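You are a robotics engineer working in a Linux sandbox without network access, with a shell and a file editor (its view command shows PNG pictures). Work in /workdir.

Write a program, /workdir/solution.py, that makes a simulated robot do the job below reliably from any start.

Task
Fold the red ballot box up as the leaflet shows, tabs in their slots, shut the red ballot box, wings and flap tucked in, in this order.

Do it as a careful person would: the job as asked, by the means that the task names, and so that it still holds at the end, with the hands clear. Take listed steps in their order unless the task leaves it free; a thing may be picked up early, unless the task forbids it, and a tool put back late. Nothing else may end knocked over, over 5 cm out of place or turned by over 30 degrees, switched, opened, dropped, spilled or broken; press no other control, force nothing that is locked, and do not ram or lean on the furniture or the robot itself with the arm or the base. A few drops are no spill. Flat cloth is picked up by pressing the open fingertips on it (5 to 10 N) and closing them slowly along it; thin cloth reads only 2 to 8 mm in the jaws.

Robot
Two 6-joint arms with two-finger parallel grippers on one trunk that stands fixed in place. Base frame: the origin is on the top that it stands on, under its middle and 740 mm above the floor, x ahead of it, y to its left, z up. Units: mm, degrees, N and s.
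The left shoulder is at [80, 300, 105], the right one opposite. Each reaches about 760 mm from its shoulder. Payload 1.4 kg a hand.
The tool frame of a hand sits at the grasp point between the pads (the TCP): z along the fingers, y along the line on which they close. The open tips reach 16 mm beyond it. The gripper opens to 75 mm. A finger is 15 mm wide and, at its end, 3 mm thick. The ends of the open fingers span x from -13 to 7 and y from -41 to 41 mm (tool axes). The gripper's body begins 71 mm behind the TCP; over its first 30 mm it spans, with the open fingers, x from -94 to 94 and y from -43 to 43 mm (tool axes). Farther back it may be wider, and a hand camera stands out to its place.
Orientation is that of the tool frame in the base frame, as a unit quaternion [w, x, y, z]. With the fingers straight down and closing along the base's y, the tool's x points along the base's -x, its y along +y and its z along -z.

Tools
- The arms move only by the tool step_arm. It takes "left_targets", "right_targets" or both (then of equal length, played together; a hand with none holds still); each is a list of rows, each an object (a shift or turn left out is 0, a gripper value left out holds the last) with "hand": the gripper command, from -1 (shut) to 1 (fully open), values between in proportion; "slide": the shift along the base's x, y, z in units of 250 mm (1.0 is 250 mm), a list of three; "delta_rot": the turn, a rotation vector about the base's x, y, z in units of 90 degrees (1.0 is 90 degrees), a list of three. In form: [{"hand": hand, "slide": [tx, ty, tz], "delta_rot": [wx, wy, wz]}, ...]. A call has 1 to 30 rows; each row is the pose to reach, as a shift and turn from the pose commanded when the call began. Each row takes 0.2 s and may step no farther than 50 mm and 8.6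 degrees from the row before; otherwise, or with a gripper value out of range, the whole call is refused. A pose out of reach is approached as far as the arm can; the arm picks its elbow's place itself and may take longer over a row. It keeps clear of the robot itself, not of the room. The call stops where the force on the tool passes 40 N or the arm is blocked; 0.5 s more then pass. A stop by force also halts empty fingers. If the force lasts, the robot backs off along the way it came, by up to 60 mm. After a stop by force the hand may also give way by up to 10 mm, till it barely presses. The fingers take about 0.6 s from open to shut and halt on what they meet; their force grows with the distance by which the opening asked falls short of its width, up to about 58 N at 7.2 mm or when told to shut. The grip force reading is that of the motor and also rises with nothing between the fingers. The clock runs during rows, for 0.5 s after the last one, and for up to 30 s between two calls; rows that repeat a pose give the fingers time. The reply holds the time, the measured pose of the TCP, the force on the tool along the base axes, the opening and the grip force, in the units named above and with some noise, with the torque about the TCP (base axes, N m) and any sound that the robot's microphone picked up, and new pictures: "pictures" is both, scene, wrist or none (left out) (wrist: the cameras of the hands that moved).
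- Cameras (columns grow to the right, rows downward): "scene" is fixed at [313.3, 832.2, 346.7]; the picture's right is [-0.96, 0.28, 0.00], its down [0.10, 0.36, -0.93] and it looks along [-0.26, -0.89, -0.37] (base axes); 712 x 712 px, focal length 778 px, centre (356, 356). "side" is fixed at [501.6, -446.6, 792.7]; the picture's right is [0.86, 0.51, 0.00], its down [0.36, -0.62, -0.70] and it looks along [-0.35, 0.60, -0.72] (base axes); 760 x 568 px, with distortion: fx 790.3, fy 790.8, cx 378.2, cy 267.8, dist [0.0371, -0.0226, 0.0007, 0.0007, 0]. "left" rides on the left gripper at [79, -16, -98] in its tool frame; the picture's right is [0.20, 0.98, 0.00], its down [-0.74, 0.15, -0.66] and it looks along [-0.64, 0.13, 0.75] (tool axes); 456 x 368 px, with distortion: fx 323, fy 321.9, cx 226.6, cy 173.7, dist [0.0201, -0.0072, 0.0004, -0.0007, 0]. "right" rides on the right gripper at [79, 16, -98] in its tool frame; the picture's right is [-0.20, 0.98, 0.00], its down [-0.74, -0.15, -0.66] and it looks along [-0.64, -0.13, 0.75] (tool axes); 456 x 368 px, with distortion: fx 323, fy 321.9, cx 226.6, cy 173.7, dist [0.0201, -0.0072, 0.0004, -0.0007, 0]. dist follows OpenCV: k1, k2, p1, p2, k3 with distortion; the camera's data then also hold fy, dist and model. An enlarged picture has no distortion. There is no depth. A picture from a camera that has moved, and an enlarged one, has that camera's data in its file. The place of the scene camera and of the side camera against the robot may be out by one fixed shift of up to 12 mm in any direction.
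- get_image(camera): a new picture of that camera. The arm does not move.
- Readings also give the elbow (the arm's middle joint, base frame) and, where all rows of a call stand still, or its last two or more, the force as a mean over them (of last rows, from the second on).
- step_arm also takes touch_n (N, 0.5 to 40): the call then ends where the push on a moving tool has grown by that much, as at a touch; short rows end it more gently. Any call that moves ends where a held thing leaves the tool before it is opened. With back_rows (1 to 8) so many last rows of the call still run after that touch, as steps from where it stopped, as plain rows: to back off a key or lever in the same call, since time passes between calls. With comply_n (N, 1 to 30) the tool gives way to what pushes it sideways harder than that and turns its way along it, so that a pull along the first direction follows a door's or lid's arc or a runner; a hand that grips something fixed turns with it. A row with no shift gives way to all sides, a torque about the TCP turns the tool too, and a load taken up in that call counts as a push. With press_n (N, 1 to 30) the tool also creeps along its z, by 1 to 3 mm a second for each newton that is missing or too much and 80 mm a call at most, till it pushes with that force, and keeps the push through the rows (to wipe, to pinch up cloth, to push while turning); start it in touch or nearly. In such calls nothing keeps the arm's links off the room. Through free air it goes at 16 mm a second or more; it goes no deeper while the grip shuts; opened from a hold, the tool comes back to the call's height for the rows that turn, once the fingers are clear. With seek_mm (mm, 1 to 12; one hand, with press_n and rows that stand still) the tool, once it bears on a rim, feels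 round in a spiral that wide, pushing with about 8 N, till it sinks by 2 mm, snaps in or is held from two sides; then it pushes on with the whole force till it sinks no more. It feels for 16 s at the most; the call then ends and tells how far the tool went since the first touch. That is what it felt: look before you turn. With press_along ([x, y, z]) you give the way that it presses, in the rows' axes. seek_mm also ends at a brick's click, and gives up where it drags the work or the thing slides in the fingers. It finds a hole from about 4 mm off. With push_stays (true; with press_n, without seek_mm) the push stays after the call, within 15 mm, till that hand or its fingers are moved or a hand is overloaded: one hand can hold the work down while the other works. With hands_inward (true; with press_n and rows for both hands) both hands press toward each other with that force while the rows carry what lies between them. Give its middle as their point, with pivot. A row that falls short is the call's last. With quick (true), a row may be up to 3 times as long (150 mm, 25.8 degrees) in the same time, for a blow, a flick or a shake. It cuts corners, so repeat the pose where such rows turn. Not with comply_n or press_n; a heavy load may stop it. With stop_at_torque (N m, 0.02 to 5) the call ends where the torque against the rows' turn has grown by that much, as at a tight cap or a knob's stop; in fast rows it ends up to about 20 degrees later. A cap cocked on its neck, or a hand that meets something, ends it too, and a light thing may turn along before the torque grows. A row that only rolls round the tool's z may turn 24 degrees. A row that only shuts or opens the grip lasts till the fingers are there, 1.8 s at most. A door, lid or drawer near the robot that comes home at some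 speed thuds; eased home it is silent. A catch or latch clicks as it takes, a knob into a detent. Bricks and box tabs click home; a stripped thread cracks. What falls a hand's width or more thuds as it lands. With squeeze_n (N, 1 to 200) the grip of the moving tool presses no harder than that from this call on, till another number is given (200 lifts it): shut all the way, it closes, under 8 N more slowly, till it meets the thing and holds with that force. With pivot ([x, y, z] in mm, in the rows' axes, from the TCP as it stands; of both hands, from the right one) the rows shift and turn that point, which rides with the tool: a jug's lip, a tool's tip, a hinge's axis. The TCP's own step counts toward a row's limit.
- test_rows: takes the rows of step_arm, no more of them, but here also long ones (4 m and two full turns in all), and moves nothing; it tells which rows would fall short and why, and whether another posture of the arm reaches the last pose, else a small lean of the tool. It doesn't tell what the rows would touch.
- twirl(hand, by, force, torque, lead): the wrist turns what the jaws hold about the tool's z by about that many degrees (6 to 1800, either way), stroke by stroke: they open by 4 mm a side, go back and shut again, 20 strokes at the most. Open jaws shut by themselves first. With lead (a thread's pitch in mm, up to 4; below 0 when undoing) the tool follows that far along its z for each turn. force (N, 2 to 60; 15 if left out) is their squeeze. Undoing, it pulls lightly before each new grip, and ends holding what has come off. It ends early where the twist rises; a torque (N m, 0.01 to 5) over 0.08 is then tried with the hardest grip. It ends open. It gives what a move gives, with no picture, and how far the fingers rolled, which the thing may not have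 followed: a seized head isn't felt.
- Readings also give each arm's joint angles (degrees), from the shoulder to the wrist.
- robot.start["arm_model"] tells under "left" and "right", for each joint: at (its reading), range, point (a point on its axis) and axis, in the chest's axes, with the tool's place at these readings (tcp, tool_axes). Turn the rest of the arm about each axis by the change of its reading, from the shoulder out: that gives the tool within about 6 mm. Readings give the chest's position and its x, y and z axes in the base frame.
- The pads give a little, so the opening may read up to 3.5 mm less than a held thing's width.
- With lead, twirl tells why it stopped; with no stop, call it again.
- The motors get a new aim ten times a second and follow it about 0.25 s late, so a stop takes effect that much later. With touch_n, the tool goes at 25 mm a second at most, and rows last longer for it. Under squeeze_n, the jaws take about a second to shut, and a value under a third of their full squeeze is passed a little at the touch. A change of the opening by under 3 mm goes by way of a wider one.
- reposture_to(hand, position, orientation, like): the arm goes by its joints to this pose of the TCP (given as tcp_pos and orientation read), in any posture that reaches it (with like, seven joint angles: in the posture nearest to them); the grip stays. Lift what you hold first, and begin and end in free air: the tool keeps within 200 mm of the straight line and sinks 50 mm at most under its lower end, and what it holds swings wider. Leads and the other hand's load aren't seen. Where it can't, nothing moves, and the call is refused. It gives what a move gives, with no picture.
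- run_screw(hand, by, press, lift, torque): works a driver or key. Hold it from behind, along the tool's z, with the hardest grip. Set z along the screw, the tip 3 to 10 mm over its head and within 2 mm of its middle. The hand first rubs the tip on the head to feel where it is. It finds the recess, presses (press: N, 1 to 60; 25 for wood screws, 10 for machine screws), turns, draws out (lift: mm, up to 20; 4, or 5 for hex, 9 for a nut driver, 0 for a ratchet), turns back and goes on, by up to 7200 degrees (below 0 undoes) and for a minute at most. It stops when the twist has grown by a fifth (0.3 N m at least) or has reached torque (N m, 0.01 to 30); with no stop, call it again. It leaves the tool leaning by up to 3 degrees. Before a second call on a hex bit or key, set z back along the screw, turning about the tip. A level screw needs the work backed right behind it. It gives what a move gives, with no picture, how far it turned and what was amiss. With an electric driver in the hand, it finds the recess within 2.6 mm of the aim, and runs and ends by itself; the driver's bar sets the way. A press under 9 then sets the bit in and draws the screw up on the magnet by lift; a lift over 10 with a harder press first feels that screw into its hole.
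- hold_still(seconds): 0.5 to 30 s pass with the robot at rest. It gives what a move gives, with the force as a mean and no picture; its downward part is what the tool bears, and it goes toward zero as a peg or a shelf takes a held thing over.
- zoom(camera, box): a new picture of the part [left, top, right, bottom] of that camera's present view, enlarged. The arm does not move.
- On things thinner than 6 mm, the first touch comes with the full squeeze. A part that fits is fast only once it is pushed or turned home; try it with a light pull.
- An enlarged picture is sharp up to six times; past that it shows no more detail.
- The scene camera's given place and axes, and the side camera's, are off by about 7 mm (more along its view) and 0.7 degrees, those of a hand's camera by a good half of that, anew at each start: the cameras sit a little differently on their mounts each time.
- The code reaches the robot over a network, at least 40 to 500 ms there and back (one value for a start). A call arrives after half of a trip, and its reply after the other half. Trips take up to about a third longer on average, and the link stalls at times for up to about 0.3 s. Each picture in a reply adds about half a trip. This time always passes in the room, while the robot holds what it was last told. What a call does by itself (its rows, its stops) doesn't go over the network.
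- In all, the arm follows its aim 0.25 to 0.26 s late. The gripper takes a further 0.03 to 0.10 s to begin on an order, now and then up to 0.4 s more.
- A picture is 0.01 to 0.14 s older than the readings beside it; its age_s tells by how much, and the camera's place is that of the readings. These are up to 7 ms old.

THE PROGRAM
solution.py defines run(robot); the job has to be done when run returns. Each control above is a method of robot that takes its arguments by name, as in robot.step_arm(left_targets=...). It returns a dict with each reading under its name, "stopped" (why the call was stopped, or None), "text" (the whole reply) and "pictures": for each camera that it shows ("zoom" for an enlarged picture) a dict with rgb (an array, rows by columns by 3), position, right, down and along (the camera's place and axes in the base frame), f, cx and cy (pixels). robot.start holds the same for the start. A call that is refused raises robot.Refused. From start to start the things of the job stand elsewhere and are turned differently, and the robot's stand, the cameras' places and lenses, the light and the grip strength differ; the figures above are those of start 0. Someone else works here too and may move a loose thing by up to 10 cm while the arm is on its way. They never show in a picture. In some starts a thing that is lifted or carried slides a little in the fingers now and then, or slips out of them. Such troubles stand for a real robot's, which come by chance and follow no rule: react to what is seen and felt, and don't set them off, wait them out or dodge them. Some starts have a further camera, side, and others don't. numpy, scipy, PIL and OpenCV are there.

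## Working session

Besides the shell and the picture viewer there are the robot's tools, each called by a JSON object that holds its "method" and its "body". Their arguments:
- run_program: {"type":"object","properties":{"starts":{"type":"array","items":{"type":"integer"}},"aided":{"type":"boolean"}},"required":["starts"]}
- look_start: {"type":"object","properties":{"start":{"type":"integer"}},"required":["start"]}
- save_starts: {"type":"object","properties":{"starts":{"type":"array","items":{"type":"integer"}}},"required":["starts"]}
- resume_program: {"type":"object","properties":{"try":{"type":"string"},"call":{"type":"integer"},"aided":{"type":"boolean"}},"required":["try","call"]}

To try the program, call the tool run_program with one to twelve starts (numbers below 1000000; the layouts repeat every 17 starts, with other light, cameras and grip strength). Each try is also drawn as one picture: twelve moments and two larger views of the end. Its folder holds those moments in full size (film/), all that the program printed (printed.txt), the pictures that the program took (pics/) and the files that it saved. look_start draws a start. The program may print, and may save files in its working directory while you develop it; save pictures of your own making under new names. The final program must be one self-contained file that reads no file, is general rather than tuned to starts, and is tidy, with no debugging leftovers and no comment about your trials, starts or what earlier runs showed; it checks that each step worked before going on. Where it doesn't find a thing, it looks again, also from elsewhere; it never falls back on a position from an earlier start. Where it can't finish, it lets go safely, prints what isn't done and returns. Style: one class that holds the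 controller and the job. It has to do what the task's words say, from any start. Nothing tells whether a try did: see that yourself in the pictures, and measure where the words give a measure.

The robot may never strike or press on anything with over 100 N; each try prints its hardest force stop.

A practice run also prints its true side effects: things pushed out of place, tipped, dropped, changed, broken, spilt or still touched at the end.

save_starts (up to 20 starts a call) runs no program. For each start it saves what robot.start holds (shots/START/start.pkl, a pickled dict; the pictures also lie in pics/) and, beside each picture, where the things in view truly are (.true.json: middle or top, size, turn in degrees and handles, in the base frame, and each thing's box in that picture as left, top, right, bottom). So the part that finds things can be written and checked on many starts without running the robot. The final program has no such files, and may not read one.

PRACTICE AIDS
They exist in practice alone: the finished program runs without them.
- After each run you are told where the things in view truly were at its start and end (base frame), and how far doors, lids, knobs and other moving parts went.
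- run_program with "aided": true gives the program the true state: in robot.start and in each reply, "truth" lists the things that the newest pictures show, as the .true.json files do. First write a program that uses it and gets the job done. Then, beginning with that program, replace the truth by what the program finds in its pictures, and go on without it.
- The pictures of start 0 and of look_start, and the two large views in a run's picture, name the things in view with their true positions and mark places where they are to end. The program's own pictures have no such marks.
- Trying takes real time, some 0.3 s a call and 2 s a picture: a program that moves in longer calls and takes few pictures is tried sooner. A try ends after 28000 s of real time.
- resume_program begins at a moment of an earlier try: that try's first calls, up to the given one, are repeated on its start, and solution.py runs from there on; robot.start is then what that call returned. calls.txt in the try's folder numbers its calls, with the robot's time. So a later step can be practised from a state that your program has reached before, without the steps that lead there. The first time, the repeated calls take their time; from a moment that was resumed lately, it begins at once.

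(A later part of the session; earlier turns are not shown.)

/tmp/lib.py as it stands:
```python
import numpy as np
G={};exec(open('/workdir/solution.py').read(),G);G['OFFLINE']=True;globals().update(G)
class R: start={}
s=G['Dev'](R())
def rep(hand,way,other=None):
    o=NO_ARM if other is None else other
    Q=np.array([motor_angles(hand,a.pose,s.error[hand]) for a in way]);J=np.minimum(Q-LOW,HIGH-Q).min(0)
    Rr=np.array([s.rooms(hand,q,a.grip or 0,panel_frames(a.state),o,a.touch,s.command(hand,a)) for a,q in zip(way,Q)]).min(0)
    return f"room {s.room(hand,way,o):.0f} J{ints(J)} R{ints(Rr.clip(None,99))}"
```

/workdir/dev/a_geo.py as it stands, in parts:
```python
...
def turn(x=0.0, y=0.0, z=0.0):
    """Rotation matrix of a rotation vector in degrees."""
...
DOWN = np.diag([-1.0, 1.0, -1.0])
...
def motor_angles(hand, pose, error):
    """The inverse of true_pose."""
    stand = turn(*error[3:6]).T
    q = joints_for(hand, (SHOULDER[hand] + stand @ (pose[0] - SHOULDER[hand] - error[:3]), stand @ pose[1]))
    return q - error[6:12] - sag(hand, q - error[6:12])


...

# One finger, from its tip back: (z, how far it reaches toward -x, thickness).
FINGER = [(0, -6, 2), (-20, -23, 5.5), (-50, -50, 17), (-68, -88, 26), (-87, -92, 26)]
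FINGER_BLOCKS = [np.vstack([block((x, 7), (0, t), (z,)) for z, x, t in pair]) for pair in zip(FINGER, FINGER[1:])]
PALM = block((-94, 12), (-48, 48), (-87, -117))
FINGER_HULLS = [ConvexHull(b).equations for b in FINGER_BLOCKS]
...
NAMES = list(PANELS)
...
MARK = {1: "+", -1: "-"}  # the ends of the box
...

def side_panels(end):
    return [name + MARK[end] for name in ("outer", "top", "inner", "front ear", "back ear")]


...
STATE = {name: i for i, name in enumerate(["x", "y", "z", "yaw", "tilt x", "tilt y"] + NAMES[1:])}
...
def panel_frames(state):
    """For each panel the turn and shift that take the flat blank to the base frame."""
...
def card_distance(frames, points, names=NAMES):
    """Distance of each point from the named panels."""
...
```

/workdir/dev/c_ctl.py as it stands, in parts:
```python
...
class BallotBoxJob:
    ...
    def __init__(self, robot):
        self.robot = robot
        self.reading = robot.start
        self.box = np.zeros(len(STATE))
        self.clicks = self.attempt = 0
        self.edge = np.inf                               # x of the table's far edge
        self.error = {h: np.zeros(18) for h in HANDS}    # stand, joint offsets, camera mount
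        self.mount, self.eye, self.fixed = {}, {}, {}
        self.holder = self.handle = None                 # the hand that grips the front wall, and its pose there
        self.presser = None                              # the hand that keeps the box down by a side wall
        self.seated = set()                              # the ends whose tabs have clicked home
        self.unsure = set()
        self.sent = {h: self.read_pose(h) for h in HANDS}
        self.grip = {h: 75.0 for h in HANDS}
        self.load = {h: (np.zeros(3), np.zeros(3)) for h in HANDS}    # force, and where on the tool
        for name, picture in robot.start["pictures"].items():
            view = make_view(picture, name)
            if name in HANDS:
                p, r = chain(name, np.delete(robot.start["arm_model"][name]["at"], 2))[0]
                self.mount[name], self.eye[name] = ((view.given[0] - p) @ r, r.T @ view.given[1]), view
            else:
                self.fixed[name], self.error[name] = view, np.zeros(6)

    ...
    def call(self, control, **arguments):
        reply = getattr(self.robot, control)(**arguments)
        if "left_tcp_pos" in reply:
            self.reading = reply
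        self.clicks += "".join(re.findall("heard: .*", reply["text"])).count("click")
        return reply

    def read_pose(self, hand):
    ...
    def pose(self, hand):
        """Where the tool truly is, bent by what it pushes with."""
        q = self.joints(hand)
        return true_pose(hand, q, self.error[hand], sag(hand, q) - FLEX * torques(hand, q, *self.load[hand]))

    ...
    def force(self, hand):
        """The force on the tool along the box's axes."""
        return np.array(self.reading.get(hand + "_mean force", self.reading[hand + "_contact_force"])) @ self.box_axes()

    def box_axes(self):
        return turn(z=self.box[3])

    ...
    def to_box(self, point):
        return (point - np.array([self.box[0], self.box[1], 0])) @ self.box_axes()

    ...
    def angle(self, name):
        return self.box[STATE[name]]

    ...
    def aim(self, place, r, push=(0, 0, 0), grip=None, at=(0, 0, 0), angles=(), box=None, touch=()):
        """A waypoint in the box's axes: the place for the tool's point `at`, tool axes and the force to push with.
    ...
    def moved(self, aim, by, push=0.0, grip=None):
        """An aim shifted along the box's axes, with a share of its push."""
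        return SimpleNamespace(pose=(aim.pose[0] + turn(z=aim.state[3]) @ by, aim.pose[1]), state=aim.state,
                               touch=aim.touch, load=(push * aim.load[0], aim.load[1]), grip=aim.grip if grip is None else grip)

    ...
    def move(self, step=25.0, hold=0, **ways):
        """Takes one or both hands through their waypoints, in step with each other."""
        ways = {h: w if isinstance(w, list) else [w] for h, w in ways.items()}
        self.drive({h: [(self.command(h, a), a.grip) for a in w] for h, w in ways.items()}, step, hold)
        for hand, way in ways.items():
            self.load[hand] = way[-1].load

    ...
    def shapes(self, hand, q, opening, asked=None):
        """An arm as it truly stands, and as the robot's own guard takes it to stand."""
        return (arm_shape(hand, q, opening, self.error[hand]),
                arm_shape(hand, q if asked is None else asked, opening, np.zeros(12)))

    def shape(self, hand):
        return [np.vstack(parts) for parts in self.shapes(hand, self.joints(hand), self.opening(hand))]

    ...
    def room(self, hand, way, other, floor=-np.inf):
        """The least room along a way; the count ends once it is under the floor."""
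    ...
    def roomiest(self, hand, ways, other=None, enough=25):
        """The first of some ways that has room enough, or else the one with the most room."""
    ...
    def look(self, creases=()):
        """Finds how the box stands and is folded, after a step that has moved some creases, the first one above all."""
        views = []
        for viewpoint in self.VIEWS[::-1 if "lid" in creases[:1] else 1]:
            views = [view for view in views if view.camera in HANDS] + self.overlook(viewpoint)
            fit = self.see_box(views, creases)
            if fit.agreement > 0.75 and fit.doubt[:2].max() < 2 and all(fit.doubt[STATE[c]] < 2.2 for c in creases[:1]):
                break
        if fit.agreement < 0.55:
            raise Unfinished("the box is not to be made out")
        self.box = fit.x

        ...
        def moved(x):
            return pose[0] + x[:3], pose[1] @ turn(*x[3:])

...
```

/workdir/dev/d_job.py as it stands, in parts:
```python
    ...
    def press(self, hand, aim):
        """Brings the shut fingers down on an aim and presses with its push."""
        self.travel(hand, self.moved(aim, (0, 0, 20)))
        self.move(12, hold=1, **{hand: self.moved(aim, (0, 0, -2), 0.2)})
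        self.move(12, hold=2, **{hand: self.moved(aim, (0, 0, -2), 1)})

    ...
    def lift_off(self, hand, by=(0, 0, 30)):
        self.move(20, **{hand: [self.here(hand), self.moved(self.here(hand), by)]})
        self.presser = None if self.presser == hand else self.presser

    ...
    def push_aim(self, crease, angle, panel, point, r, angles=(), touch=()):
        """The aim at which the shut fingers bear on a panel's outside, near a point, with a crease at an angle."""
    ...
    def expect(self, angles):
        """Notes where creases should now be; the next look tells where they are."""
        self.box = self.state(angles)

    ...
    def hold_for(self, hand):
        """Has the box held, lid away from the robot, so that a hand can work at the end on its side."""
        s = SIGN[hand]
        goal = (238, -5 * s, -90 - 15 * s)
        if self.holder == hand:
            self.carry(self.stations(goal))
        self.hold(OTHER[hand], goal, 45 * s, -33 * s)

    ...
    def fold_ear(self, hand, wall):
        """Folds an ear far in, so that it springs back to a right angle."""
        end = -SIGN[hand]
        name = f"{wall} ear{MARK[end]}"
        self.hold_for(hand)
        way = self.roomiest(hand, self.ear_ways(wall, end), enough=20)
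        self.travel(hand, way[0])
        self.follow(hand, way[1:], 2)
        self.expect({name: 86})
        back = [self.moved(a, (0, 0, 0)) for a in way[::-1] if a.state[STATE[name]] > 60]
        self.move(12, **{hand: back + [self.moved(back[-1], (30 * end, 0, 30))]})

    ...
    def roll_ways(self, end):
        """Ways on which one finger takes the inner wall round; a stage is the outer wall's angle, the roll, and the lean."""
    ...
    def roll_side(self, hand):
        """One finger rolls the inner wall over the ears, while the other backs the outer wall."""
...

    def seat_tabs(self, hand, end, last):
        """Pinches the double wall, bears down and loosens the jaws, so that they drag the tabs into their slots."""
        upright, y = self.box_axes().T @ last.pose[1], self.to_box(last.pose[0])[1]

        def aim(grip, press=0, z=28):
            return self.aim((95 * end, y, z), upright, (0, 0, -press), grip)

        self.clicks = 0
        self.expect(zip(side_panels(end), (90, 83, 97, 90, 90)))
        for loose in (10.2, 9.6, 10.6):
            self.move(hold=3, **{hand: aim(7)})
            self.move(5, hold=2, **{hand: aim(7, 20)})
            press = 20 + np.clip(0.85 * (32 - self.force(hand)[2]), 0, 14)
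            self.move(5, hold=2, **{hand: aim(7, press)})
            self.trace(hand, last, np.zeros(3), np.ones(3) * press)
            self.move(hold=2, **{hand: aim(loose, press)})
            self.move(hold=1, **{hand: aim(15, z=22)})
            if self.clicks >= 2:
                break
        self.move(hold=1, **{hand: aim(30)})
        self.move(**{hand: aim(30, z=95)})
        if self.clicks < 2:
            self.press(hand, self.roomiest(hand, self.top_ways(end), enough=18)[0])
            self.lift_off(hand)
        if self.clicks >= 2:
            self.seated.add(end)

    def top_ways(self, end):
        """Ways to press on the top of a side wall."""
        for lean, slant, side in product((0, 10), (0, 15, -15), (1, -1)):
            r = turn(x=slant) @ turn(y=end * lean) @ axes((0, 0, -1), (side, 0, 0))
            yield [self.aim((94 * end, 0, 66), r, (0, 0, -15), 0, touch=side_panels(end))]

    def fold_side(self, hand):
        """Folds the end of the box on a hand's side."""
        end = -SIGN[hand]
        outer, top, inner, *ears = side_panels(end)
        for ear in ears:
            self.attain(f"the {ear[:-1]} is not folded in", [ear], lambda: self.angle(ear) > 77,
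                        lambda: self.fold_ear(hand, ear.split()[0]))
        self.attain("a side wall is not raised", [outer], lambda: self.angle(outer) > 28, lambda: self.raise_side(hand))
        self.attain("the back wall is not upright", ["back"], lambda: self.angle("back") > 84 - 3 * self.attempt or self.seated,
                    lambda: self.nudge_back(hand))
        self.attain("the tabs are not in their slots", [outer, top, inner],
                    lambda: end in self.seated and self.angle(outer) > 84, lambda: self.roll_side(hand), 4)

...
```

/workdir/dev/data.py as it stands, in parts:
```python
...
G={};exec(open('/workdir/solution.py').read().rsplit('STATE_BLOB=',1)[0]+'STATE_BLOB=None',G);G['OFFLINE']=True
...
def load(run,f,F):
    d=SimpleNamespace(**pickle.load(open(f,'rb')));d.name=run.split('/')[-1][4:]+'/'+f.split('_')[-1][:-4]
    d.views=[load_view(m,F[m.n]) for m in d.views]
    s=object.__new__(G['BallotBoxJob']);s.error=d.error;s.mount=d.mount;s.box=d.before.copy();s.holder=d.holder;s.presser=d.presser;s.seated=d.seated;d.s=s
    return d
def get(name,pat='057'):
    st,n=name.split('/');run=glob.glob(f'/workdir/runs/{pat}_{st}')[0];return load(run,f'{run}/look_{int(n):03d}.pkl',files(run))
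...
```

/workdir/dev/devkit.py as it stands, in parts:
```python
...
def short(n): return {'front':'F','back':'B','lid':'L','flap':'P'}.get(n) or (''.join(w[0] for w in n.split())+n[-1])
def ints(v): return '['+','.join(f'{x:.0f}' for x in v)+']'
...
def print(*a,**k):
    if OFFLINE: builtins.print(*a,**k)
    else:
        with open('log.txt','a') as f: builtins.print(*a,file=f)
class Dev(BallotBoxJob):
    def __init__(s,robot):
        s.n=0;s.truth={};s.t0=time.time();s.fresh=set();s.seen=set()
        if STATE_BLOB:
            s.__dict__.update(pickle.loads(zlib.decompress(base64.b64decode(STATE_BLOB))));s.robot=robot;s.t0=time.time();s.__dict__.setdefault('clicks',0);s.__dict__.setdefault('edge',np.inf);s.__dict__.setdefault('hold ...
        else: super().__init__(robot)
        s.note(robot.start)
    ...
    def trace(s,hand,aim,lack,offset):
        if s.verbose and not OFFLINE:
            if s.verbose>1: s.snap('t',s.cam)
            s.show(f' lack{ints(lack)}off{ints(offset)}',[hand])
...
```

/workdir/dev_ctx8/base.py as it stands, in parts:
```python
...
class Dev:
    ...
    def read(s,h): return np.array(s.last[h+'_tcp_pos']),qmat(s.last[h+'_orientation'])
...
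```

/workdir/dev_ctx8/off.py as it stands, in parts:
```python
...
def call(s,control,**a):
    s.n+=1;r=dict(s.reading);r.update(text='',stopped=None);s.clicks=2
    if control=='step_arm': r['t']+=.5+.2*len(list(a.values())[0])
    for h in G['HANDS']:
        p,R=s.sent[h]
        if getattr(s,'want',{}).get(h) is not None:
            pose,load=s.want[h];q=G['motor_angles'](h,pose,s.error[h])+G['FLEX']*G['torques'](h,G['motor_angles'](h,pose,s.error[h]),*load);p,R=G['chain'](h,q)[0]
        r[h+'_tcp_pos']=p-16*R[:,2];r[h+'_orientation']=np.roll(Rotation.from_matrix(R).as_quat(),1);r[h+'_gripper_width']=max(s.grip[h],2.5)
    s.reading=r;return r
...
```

```bash
cd /workdir && python3 - <<'EOF'
p='dev/c_ctl.py';s=open(p).read()
s=s.replace("        self.clicks = self.attempt = 0\n","        self.attempt = 0\n")
s=s.replace('''        self.seated = set()                              # the ends whose tabs have clicked home
''','''        self.rolling = None                              # the end whose side wall is being rolled
        self.clicks = dict.fromkeys(MARK, 0)             # how many tabs have clicked home at each end
''')
s=s.replace('''        self.clicks += "".join(re.findall("heard: .*", reply["text"])).count("click")
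        return reply
''','''        if self.rolling:
            self.clicks[self.rolling] += "".join(re.findall("heard: .*", reply["text"])).count("click")
        return reply

    @property
    def seated(self):
        """The ends whose tabs are in their slots."""
        return [end for end in MARK if self.clicks[end] >= 2]
''')
s=s.replace('''        views = []
        for viewpoint in self.VIEWS[''','''        views = []
        for end in self.seated:
            self.expect(zip(side_panels(end), ROLLED))
        for viewpoint in self.VIEWS[''')
open(p,'w').write(s)
p='dev/a_geo.py';s=open(p).read()
s=s.replace('''def side_panels(end):''','''ROLLED = (90, 85, 95, 90, 90)  # the angles of a finished side's panels


def side_panels(end):''').replace("thickness\n\n\nROLLED","thickness\nROLLED")
open(p,'w').write(s)
p='dev/d_job.py';s=open(p).read()
a=s.index('    def seat_tabs(');b=s.index('    def top_ways(')
s=s[:a]+'''    def seat_tabs(self, hand, end, last):
        """Pinches the double wall and bears down; then, till the tabs click, lets the jaws slide down it and presses its top."""
        upright, y = self.box_axes().T @ last.pose[1], self.to_box(last.pose[0])[1]

        def bear(grip, press=0.0, z=28, step=5):
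            with suppress(Unfinished):
                self.move(step, hold=2, **{hand: self.aim((95 * end, y, z), upright, (0, 0, -press), grip)})
            self.trace(hand, last, np.zeros(3), np.ones(3) * press)

        self.expect(zip(side_panels(end), ROLLED))
        for loose in (10.2, 10.8):
            bear(7, step=25)
            bear(7, 20)
            if end not in self.seated:
                bear(7, 20 + np.clip(0.85 * (31 - self.force(hand)[2]), 0, 14))
            if end not in self.seated:
                bear(7, 22, step=25)
                bear(loose, 22)
            bear(15, z=24, step=25)
            if end in self.seated:
                break
        self.move(hold=1, **{hand: [self.aim((95 * end, y, z), upright, grip=30) for z in (28, 30, 95)]})
        if end not in self.seated:
            self.press(hand, self.roomiest(hand, self.top_ways(end), enough=18)[0])
            self.lift_off(hand)

'''+s[b:]
s=s.replace("yield [self.aim((94 * end, 0, 66), r, (0, 0, -15), 0,","yield [self.aim((93 * end, 0, 66), r, (0, 0, -24), 0,")
s=s.replace('''        self.hold_for(hand)
        way = self.roomiest(hand, self.roll_ways(end), enough=18)
''','''        self.hold_for(hand)
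        way, self.rolling = self.roomiest(hand, self.roll_ways(end), enough=18), end
''')
s=s.replace("lambda: end in self.seated and self.angle(outer) > 84, lambda: self.roll_side(hand), 4)","lambda: end in self.seated, lambda: self.roll_side(hand), 4)\n        self.rolling = None")
open(p,'w').write(s)
p='dev/devkit.py';s=open(p).read()
s=s.replace("s.__dict__.setdefault('clicks',0);","s.__dict__.setdefault('rolling',None);s.clicks=s.clicks if isinstance(s.clicks,dict) else {e:2*(e in s.__dict__.get('seated',())) for e in MARK};").replace("s.__dict__.setdefault('seated',set());","")
open(p,'w').write(s)
p='dev/data.py';s=open(p).read()
s=s.replace("s.seated=d.seated;","s.clicks={e:2*(e in d.seated) for e in MARK};")
open(p,'w').write(s)
p='dev/off.py';s=open(p).read()
s=s.replace(";s.clicks=2","\n    if s.rolling and s.grip[G['HANDS'][s.rolling>0]]==7: s.clicks[s.rolling]=2")
open(p,'w').write(s)
EOF
ls runs/058_start18/ck* runs/058_start24/ck* runs/058_start27/ck* | sed 's/.*start//' | tr '\n' ' '; grep -h "STEP\|Trouble\|^look\|see x[23]" runs/058_start24/log.txt | sed -n '9,40p' | cut -c1-140
```

```text
18/ck_052.pkl 18/ck_070.pkl 18/ck_114.pkl 18/ck_163.pkl 18/ck_217.pkl 18/ck_235.pkl 18/ck_257.pkl 18/ck_cal.pkl 24/ck_052.pkl 24/ck_070.pkl 24/ck_115.pkl 24/ck_163.pkl 24/ck_223.pkl 24/ck_233.pkl 24/ck_256.pkl 24/ck_295.pkl 24/ck_311.pkl 24/ck_321.pkl 24/ck_352.pkl 24/ck_402.pkl 24/ck_413.pkl 24/ck_438.pkl 24/ck_cal.pkl 27/ck_054.pkl 27/ck_072.pkl 27/ck_090.pkl 27/ck_114.pkl 27/ck_122.pkl 27/ck_cal.pkl STEP the front ear is not folded in ['front ear-'] t 299.2 real 349
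look#182 R[1,-56,25]f[1,-1,4]g2 [223,0,2] -104/0 B=83 L=-19 be+=-36 fe-=-27 be-=-36
 see x3 ag0.70 least0.32 145s ERR t++3
look#190  [223,0,2] -104/0 F=78 B=83 L=-19 be+=-36 fe-=-27 be-=-36
look#202 R[45,-53,25]f[0,-0,2]g2 [222,0,2] -104/0 
look#223 R[46,-53,24]f[0,-0,3]g2 [223,-1,2] -105/0 B=82 L=-19 be+=-36 fe-=87 be-=-36
 see x2 ag0.80 least0.54 95s 
STEP the back ear is not folded in ['back ear-'] t 492.3 real 729
Trouble: the left hand has no room to work.
look#233  [223,-2,2] -105/0 F=78 B=81 L=-19 be+=-35 fe-=87 be-=-36
STEP the back ear is not folded in ['back ear-'] t 544.7 real 787
look#246 R[45,-54,25]f[2,0,3]g2 [224,0,2] -105/0 
Trouble: the left hand has no room to work.
look#256  [225,-2,2] -104/0 F=78 B=80 L=-19 be+=-35 fe-=87 be-=-36
STEP the back ear is not folded in ['back ear-'] t 596.7 real 844
look#268 R[45,-53,26]f[1,-0,2]g2 [223,0,2] -104/0 
look#295 R[44,-53,25]f[0,-1,3]g2 [223,0,2] -104/0 B=80 L=-19 be+=-35 fe-=87 be-=83
 see x3 ag0.77 least0.37 161s ERR t-+3
STEP a side wall is not raised ['outer-'] t 742.8 real 1119
look#311 R[46,-53,27]f[1,-0,3]g2 [224,2,2] -105/0 B=81 L=-19 be+=-35 fe-=87 be-=83 o-=42
STEP the back wall is not upright ['back'] t 801.0 real 1207
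look#321 R[46,-53,26]f[0,-0,2]g2 [222,4,2] -104/0 B=88 L=-13 be+=-34 fe-=88 be-=84 o-=41
STEP the tabs are not in their slots ['outer-', 'top-', 'inner-'] t 848.3 real 1283
look#352 R[44,-52,25]f[-1,-0,3]g2 [221,7,2] -103/0 
 see x3 ag0.73 least0.24 127s 
STEP the front ear is not folded in ['front ear+'] t 941.7 real 1499
look#365  [234,16,2] -79/0 B=85 L=-18 be+=-34
look#377 L[-44,-54,24]f[-1,-0,3]g2 [224,11,2] -75/0 
look#402 L[-44,-54,24]f[-1,0,4]g2 [227,12,2] -74/0 B=85 L=-18 fe+=93 be+=-34
 see x3 ag0.74 least0.21 156s ERR fe++4 t++3
STEP the back ear is not folded in ['back ear+'] t 1074.4 real 1786
Trouble: the right hand has no room to work.
```

```bash
cd /workdir && ./lg 058 24 160 182 150 | grep -v plan; ./mk 058_start18 217 >/dev/null; cat > /tmp/e1.py <<'EOF'
exec(open('/tmp/lib.py').read())
print(ints(s.box[:4]),s.angle('back'),s.angle('lid'),s.angle('back ear-'),s.holder)
hand='left';end=-1;name='back ear-';side=1;top=160;first=s.angle(name);other=s.shape('right');res=[]
for gap_,lean,swing,roll,px,py in product((12,),(40,50,62,74),(0.3,0.15,0,-.15),range(0,360,45),(134,),(76,)):
    angles=np.linspace(first-gap_,top,2+int((top-first)/24));r=turn(y=end*lean)@turn(z=roll)@DOWN
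    way=[s.push_aim(name,a,name,(px*end,py*side),turn(z=-end*side*swing*(a-30))@r,(),['floor','outer-']) for a in angles]
    way=[s.moved(way[0],(30*end,5*side,30))]+way
    res.append((s.room(hand,way,other,-15),lean,swing,roll,way))
for r in sorted(res,key=lambda r:-r[0])[:7]: print(r[1:4],rep(hand,r[4],other),ints([s.room(hand,[a],other) for a in r[4]]))
EOF
python3 /tmp/e1.py
```

```text
look#163  [182,-89,2] -13/0 F=62 B=87 L=-19 be+=-36 be-=-36
 see x1 ag0.87 least0.68 21s 
STEP the front ear is not folded in ['front ear-'] t 299.2 real 349
 lack[-2,1,-3]off[0,0,0]#165 R[2,-76,27]f[0,-1,-0]g43 [182,-89,2] -13/0 
 lack[1,-0,-0]off[-2,1,-2]#166 R[-1,-75,24]f[1,-0,1]g43 [182,-89,2] -13/0 
 lack[-1,2,-3]off[0,0,0]#170 R[1,-58,27]f[1,0,0]g2 [222,-1,3] -104/1 B=84 L=-19 be+=-36 fe-=-28 be-=-36
 lack[-1,1,-1]off[-1,1,-2]#171 R[1,-58,25]f[2,-0,1]g2 [222,-1,2] -104/0 
look#182 R[1,-56,25]f[1,-1,4]g2 [223,0,2] -104/0 B=83 L=-19 be+=-36 fe-=-27 be-=-36
 see x3 ag0.70 least0.32 145s ERR t++3
[239,-6,0,-106] 82.34182476251064 -18.126035429579545 -36.91149951229647 right
(50, 0.15, 135) room 3 J[152,69,37,7,37,38] R[99,99,78,15,3] [21,17,35,31,29,25,16,7,4,4,3]
(40, 0.15, 135) room 2 J[149,74,43,12,48,39] R[99,99,59,32,2] [34,8,24,15,18,24,25,22,14,2,3]
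(74, 0, 90) room 2 J[153,66,56,8,13,83] R[99,99,99,7,2] [23,34,29,10,3,2,4,5,5,5,2]
(40, 0, 180) room 0 J[151,87,47,29,47,20] R[99,99,90,30,0] [28,6,9,14,26,23,22,16,11,1,0]
(40, 0.15, 45) room 0 J[142,80,49,11,47,62] R[99,99,89,60,0] [13,0,0,0,2,0,3,0,0,0,1]
(40, 0.15, 90) room 0 J[147,75,47,10,47,81] R[99,99,85,62,0] [16,2,4,10,11,8,4,0,0,1,0]
(40, 0, 45) room 0 J[142,86,60,25,48,76] R[99,99,85,60,0] [11,0,0,2,2,0,0,0,0,0,0]
```

```bash
cd /workdir && grep -h gauge runs/05[78]*/log.txt | tr '\n' ' '; cat > /tmp/e1.py <<'EOF'
exec(open('/tmp/lib.py').read())
hand='left';end=-1;name='back ear-';side=1;top=160;other=s.shape('right')
def near(a):
    q=motor_angles(hand,a.pose,s.error[hand]);t=np.vstack(s.shapes(hand,q,0)[0][1:]);fr=panel_frames(a.state)
    d={n:(card_distance(fr,t[:,:3],[n])-t[:,3]) for n in NAMES if n not in a.touch};n=min(d,key=lambda n:d[n].min());return f'{short(n)}{d[n].min():.0f}'
for B,L,first in((82,-18,-37),(70,-7,-12),(76,-18,-36)):
  s.box[STATE['back']],s.box[STATE['lid']],s.box[STATE[name]]=B,L,first;res=[]
  for l0,l1,z0,z1,roll in product((40,55,70),(30,42,54),(-25,0,15),(0,20,40),(90,135,180,225,270)):
    angles=np.linspace(first-12,top,2+int((top-first)/40))
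    way=[s.push_aim(name,a,name,(134*end,76*side),turn(z=-end*side*(z0+(z1-z0)*t))@turn(y=end*(l0+(l1-l0)*t))@turn(z=roll)@DOWN,(),['floor','outer-']) for a in angles for t in [(a-angles[0])/(top-angles[0])]]
    way=[s.moved(way[0],(30*end,5*side,30))]+way
    res.append((s.room(hand,way,other,2),l0,l1,z0,z1,roll,way))
  for r in sorted(res,key=lambda r:-r[0])[:4]: print(B,r[1:6],rep(hand,r[6],other),ints([s.room(hand,[a],other) for a in r[6]]),near(r[6][1]),near(r[6][-1]))
EOF
python3 /tmp/e1.py
```

```text
gauge [-3.5  2.9  0. ] -0.008394417959181055 gauge [-1.4  0.1  0. ] 0.13287968386208604 gauge [ 6.7 -2.1  0. ] 0.23186295783870037 gauge [6.5 0.3 0. ] 0.25170076056414814 gauge [-3.2  1.6  0. ] 0.055180252858122 gauge [2.  1.5 0. ] -0.28648337147262737 gauge [2.3 0.  0. ] 0.288213998575074 gauge [-3.9  0.9  0. ] -0.05044983806973846 gauge [14.6 -1.8  0. ] -0.721474226440975 gauge [-0.4  8.5  0. ] -0.008418841935537102 gauge [5.9 5.4 0. ] 0.2538764241513576 82 (55, 30, 0, 40, 135) room 13 J[141,75,34,26,32,13] R[99,99,24,31,13] [35,13,28,24,28,20,14] w-13 B9
82 (55, 42, 0, 40, 135) room 11 J[144,75,26,26,32,12] R[96,99,42,15,11] [35,13,24,16,14,17,11] w-13 B8
82 (70, 30, 0, 40, 135) room 10 J[141,67,31,18,18,13] R[99,99,24,17,10] [53,30,11,10,17,19,14] t-30 B9
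82 (70, 54, 0, 40, 90) room 9 J[147,69,24,14,18,54] R[88,98,63,22,9] [42,27,9,17,27,20,11] w-27 B5
70 (40, 30, 0, 40, 135) room 18 J[141,82,38,25,48,13] R[99,99,27,52,18] [34,19,22,36,35,31,18] w-19 B10
70 (40, 30, 15, 40, 135) room 18 J[141,85,37,44,48,13] R[99,99,27,46,18] [38,23,27,36,34,30,18] w-23 B10
70 (55, 30, 0, 40, 135) room 18 J[141,76,36,21,33,13] R[99,99,27,39,18] [49,33,28,24,35,30,18] i-33 B10
70 (55, 30, 15, 40, 135) room 18 J[141,85,34,50,33,13] R[99,99,27,28,18] [45,20,21,24,34,29,18] i-20 B10
76 (55, 30, 0, 40, 135) room 18 J[141,74,35,27,32,13] R[99,99,26,35,18] [38,22,26,24,31,25,18] w-22 B10
76 (55, 42, 0, 40, 135) room 12 J[144,74,27,27,32,12] R[99,99,42,18,12] [38,22,22,17,18,20,12] w-22 B9
76 (70, 30, 0, 40, 135) room 11 J[141,66,32,18,18,13] R[99,99,26,21,11] [49,26,12,11,20,23,18] t-26 B10
76 (70, 54, 0, 40, 90) room 8 J[147,68,25,15,18,54] R[91,99,63,24,8] [43,26,8,19,30,22,14] w-26 B9
```

```bash
cd /workdir; wc dev/*.py; cat mk
```

```text
   408   2879  18410 dev/a_geo.py
   214   1608  12232 dev/b_vis.py
    85    319   4921 dev/base.py
   568   3723  31385 dev/c_ctl.py
    26     73   1583 dev/cal1.py
    33     94   2097 dev/cal2.py
    32     93   2290 dev/cal3.py
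   578   3890  31943 dev/d_job.py
    49    199   3183 dev/data.py
   129    534   8807 dev/devkit.py
    32     78   1706 dev/dry.py
     9     26    411 dev/exp.py
     9     26    411 dev/exp_full.py
    15     64    819 dev/geo.py
    39     93   1790 dev/kin.py
    17     55    730 dev/mont.py
    33    100   1862 dev/off.py
    60    416   3292 dev/old_drag.py
    19     56   1342 dev/rect.py
     9     33    680 dev/t_find.py
   165    438   9798 dev/vis.py
  2529  14797 139692 total
#!/usr/bin/env python3
"mk [checkpoint.pkl]: dev build of solution.py from dev/*.py + dev/exp.py"
import sys,base64,zlib,pickle,glob
import numpy
blob='None'
if len(sys.argv)>1:
    f=sorted(glob.glob(f'/workdir/runs/{sys.argv[1]}*/ck_{sys.argv[2]}.pkl'))[-1];b=open(f,'rb').read();blob=repr(base64.b64encode(zlib.compress(b)).decode());print(f,'call',pickle.loads(b)['n'])
src=''.join(open(f'/workdir/dev/{n}.py').read() for n in('a_geo','b_vis','c_ctl','d_job','devkit','exp'))
open('/workdir/solution.py','w').write(src+'\nSTATE_BLOB='+blob+'\n');compile(src,'solution.py','exec')
```

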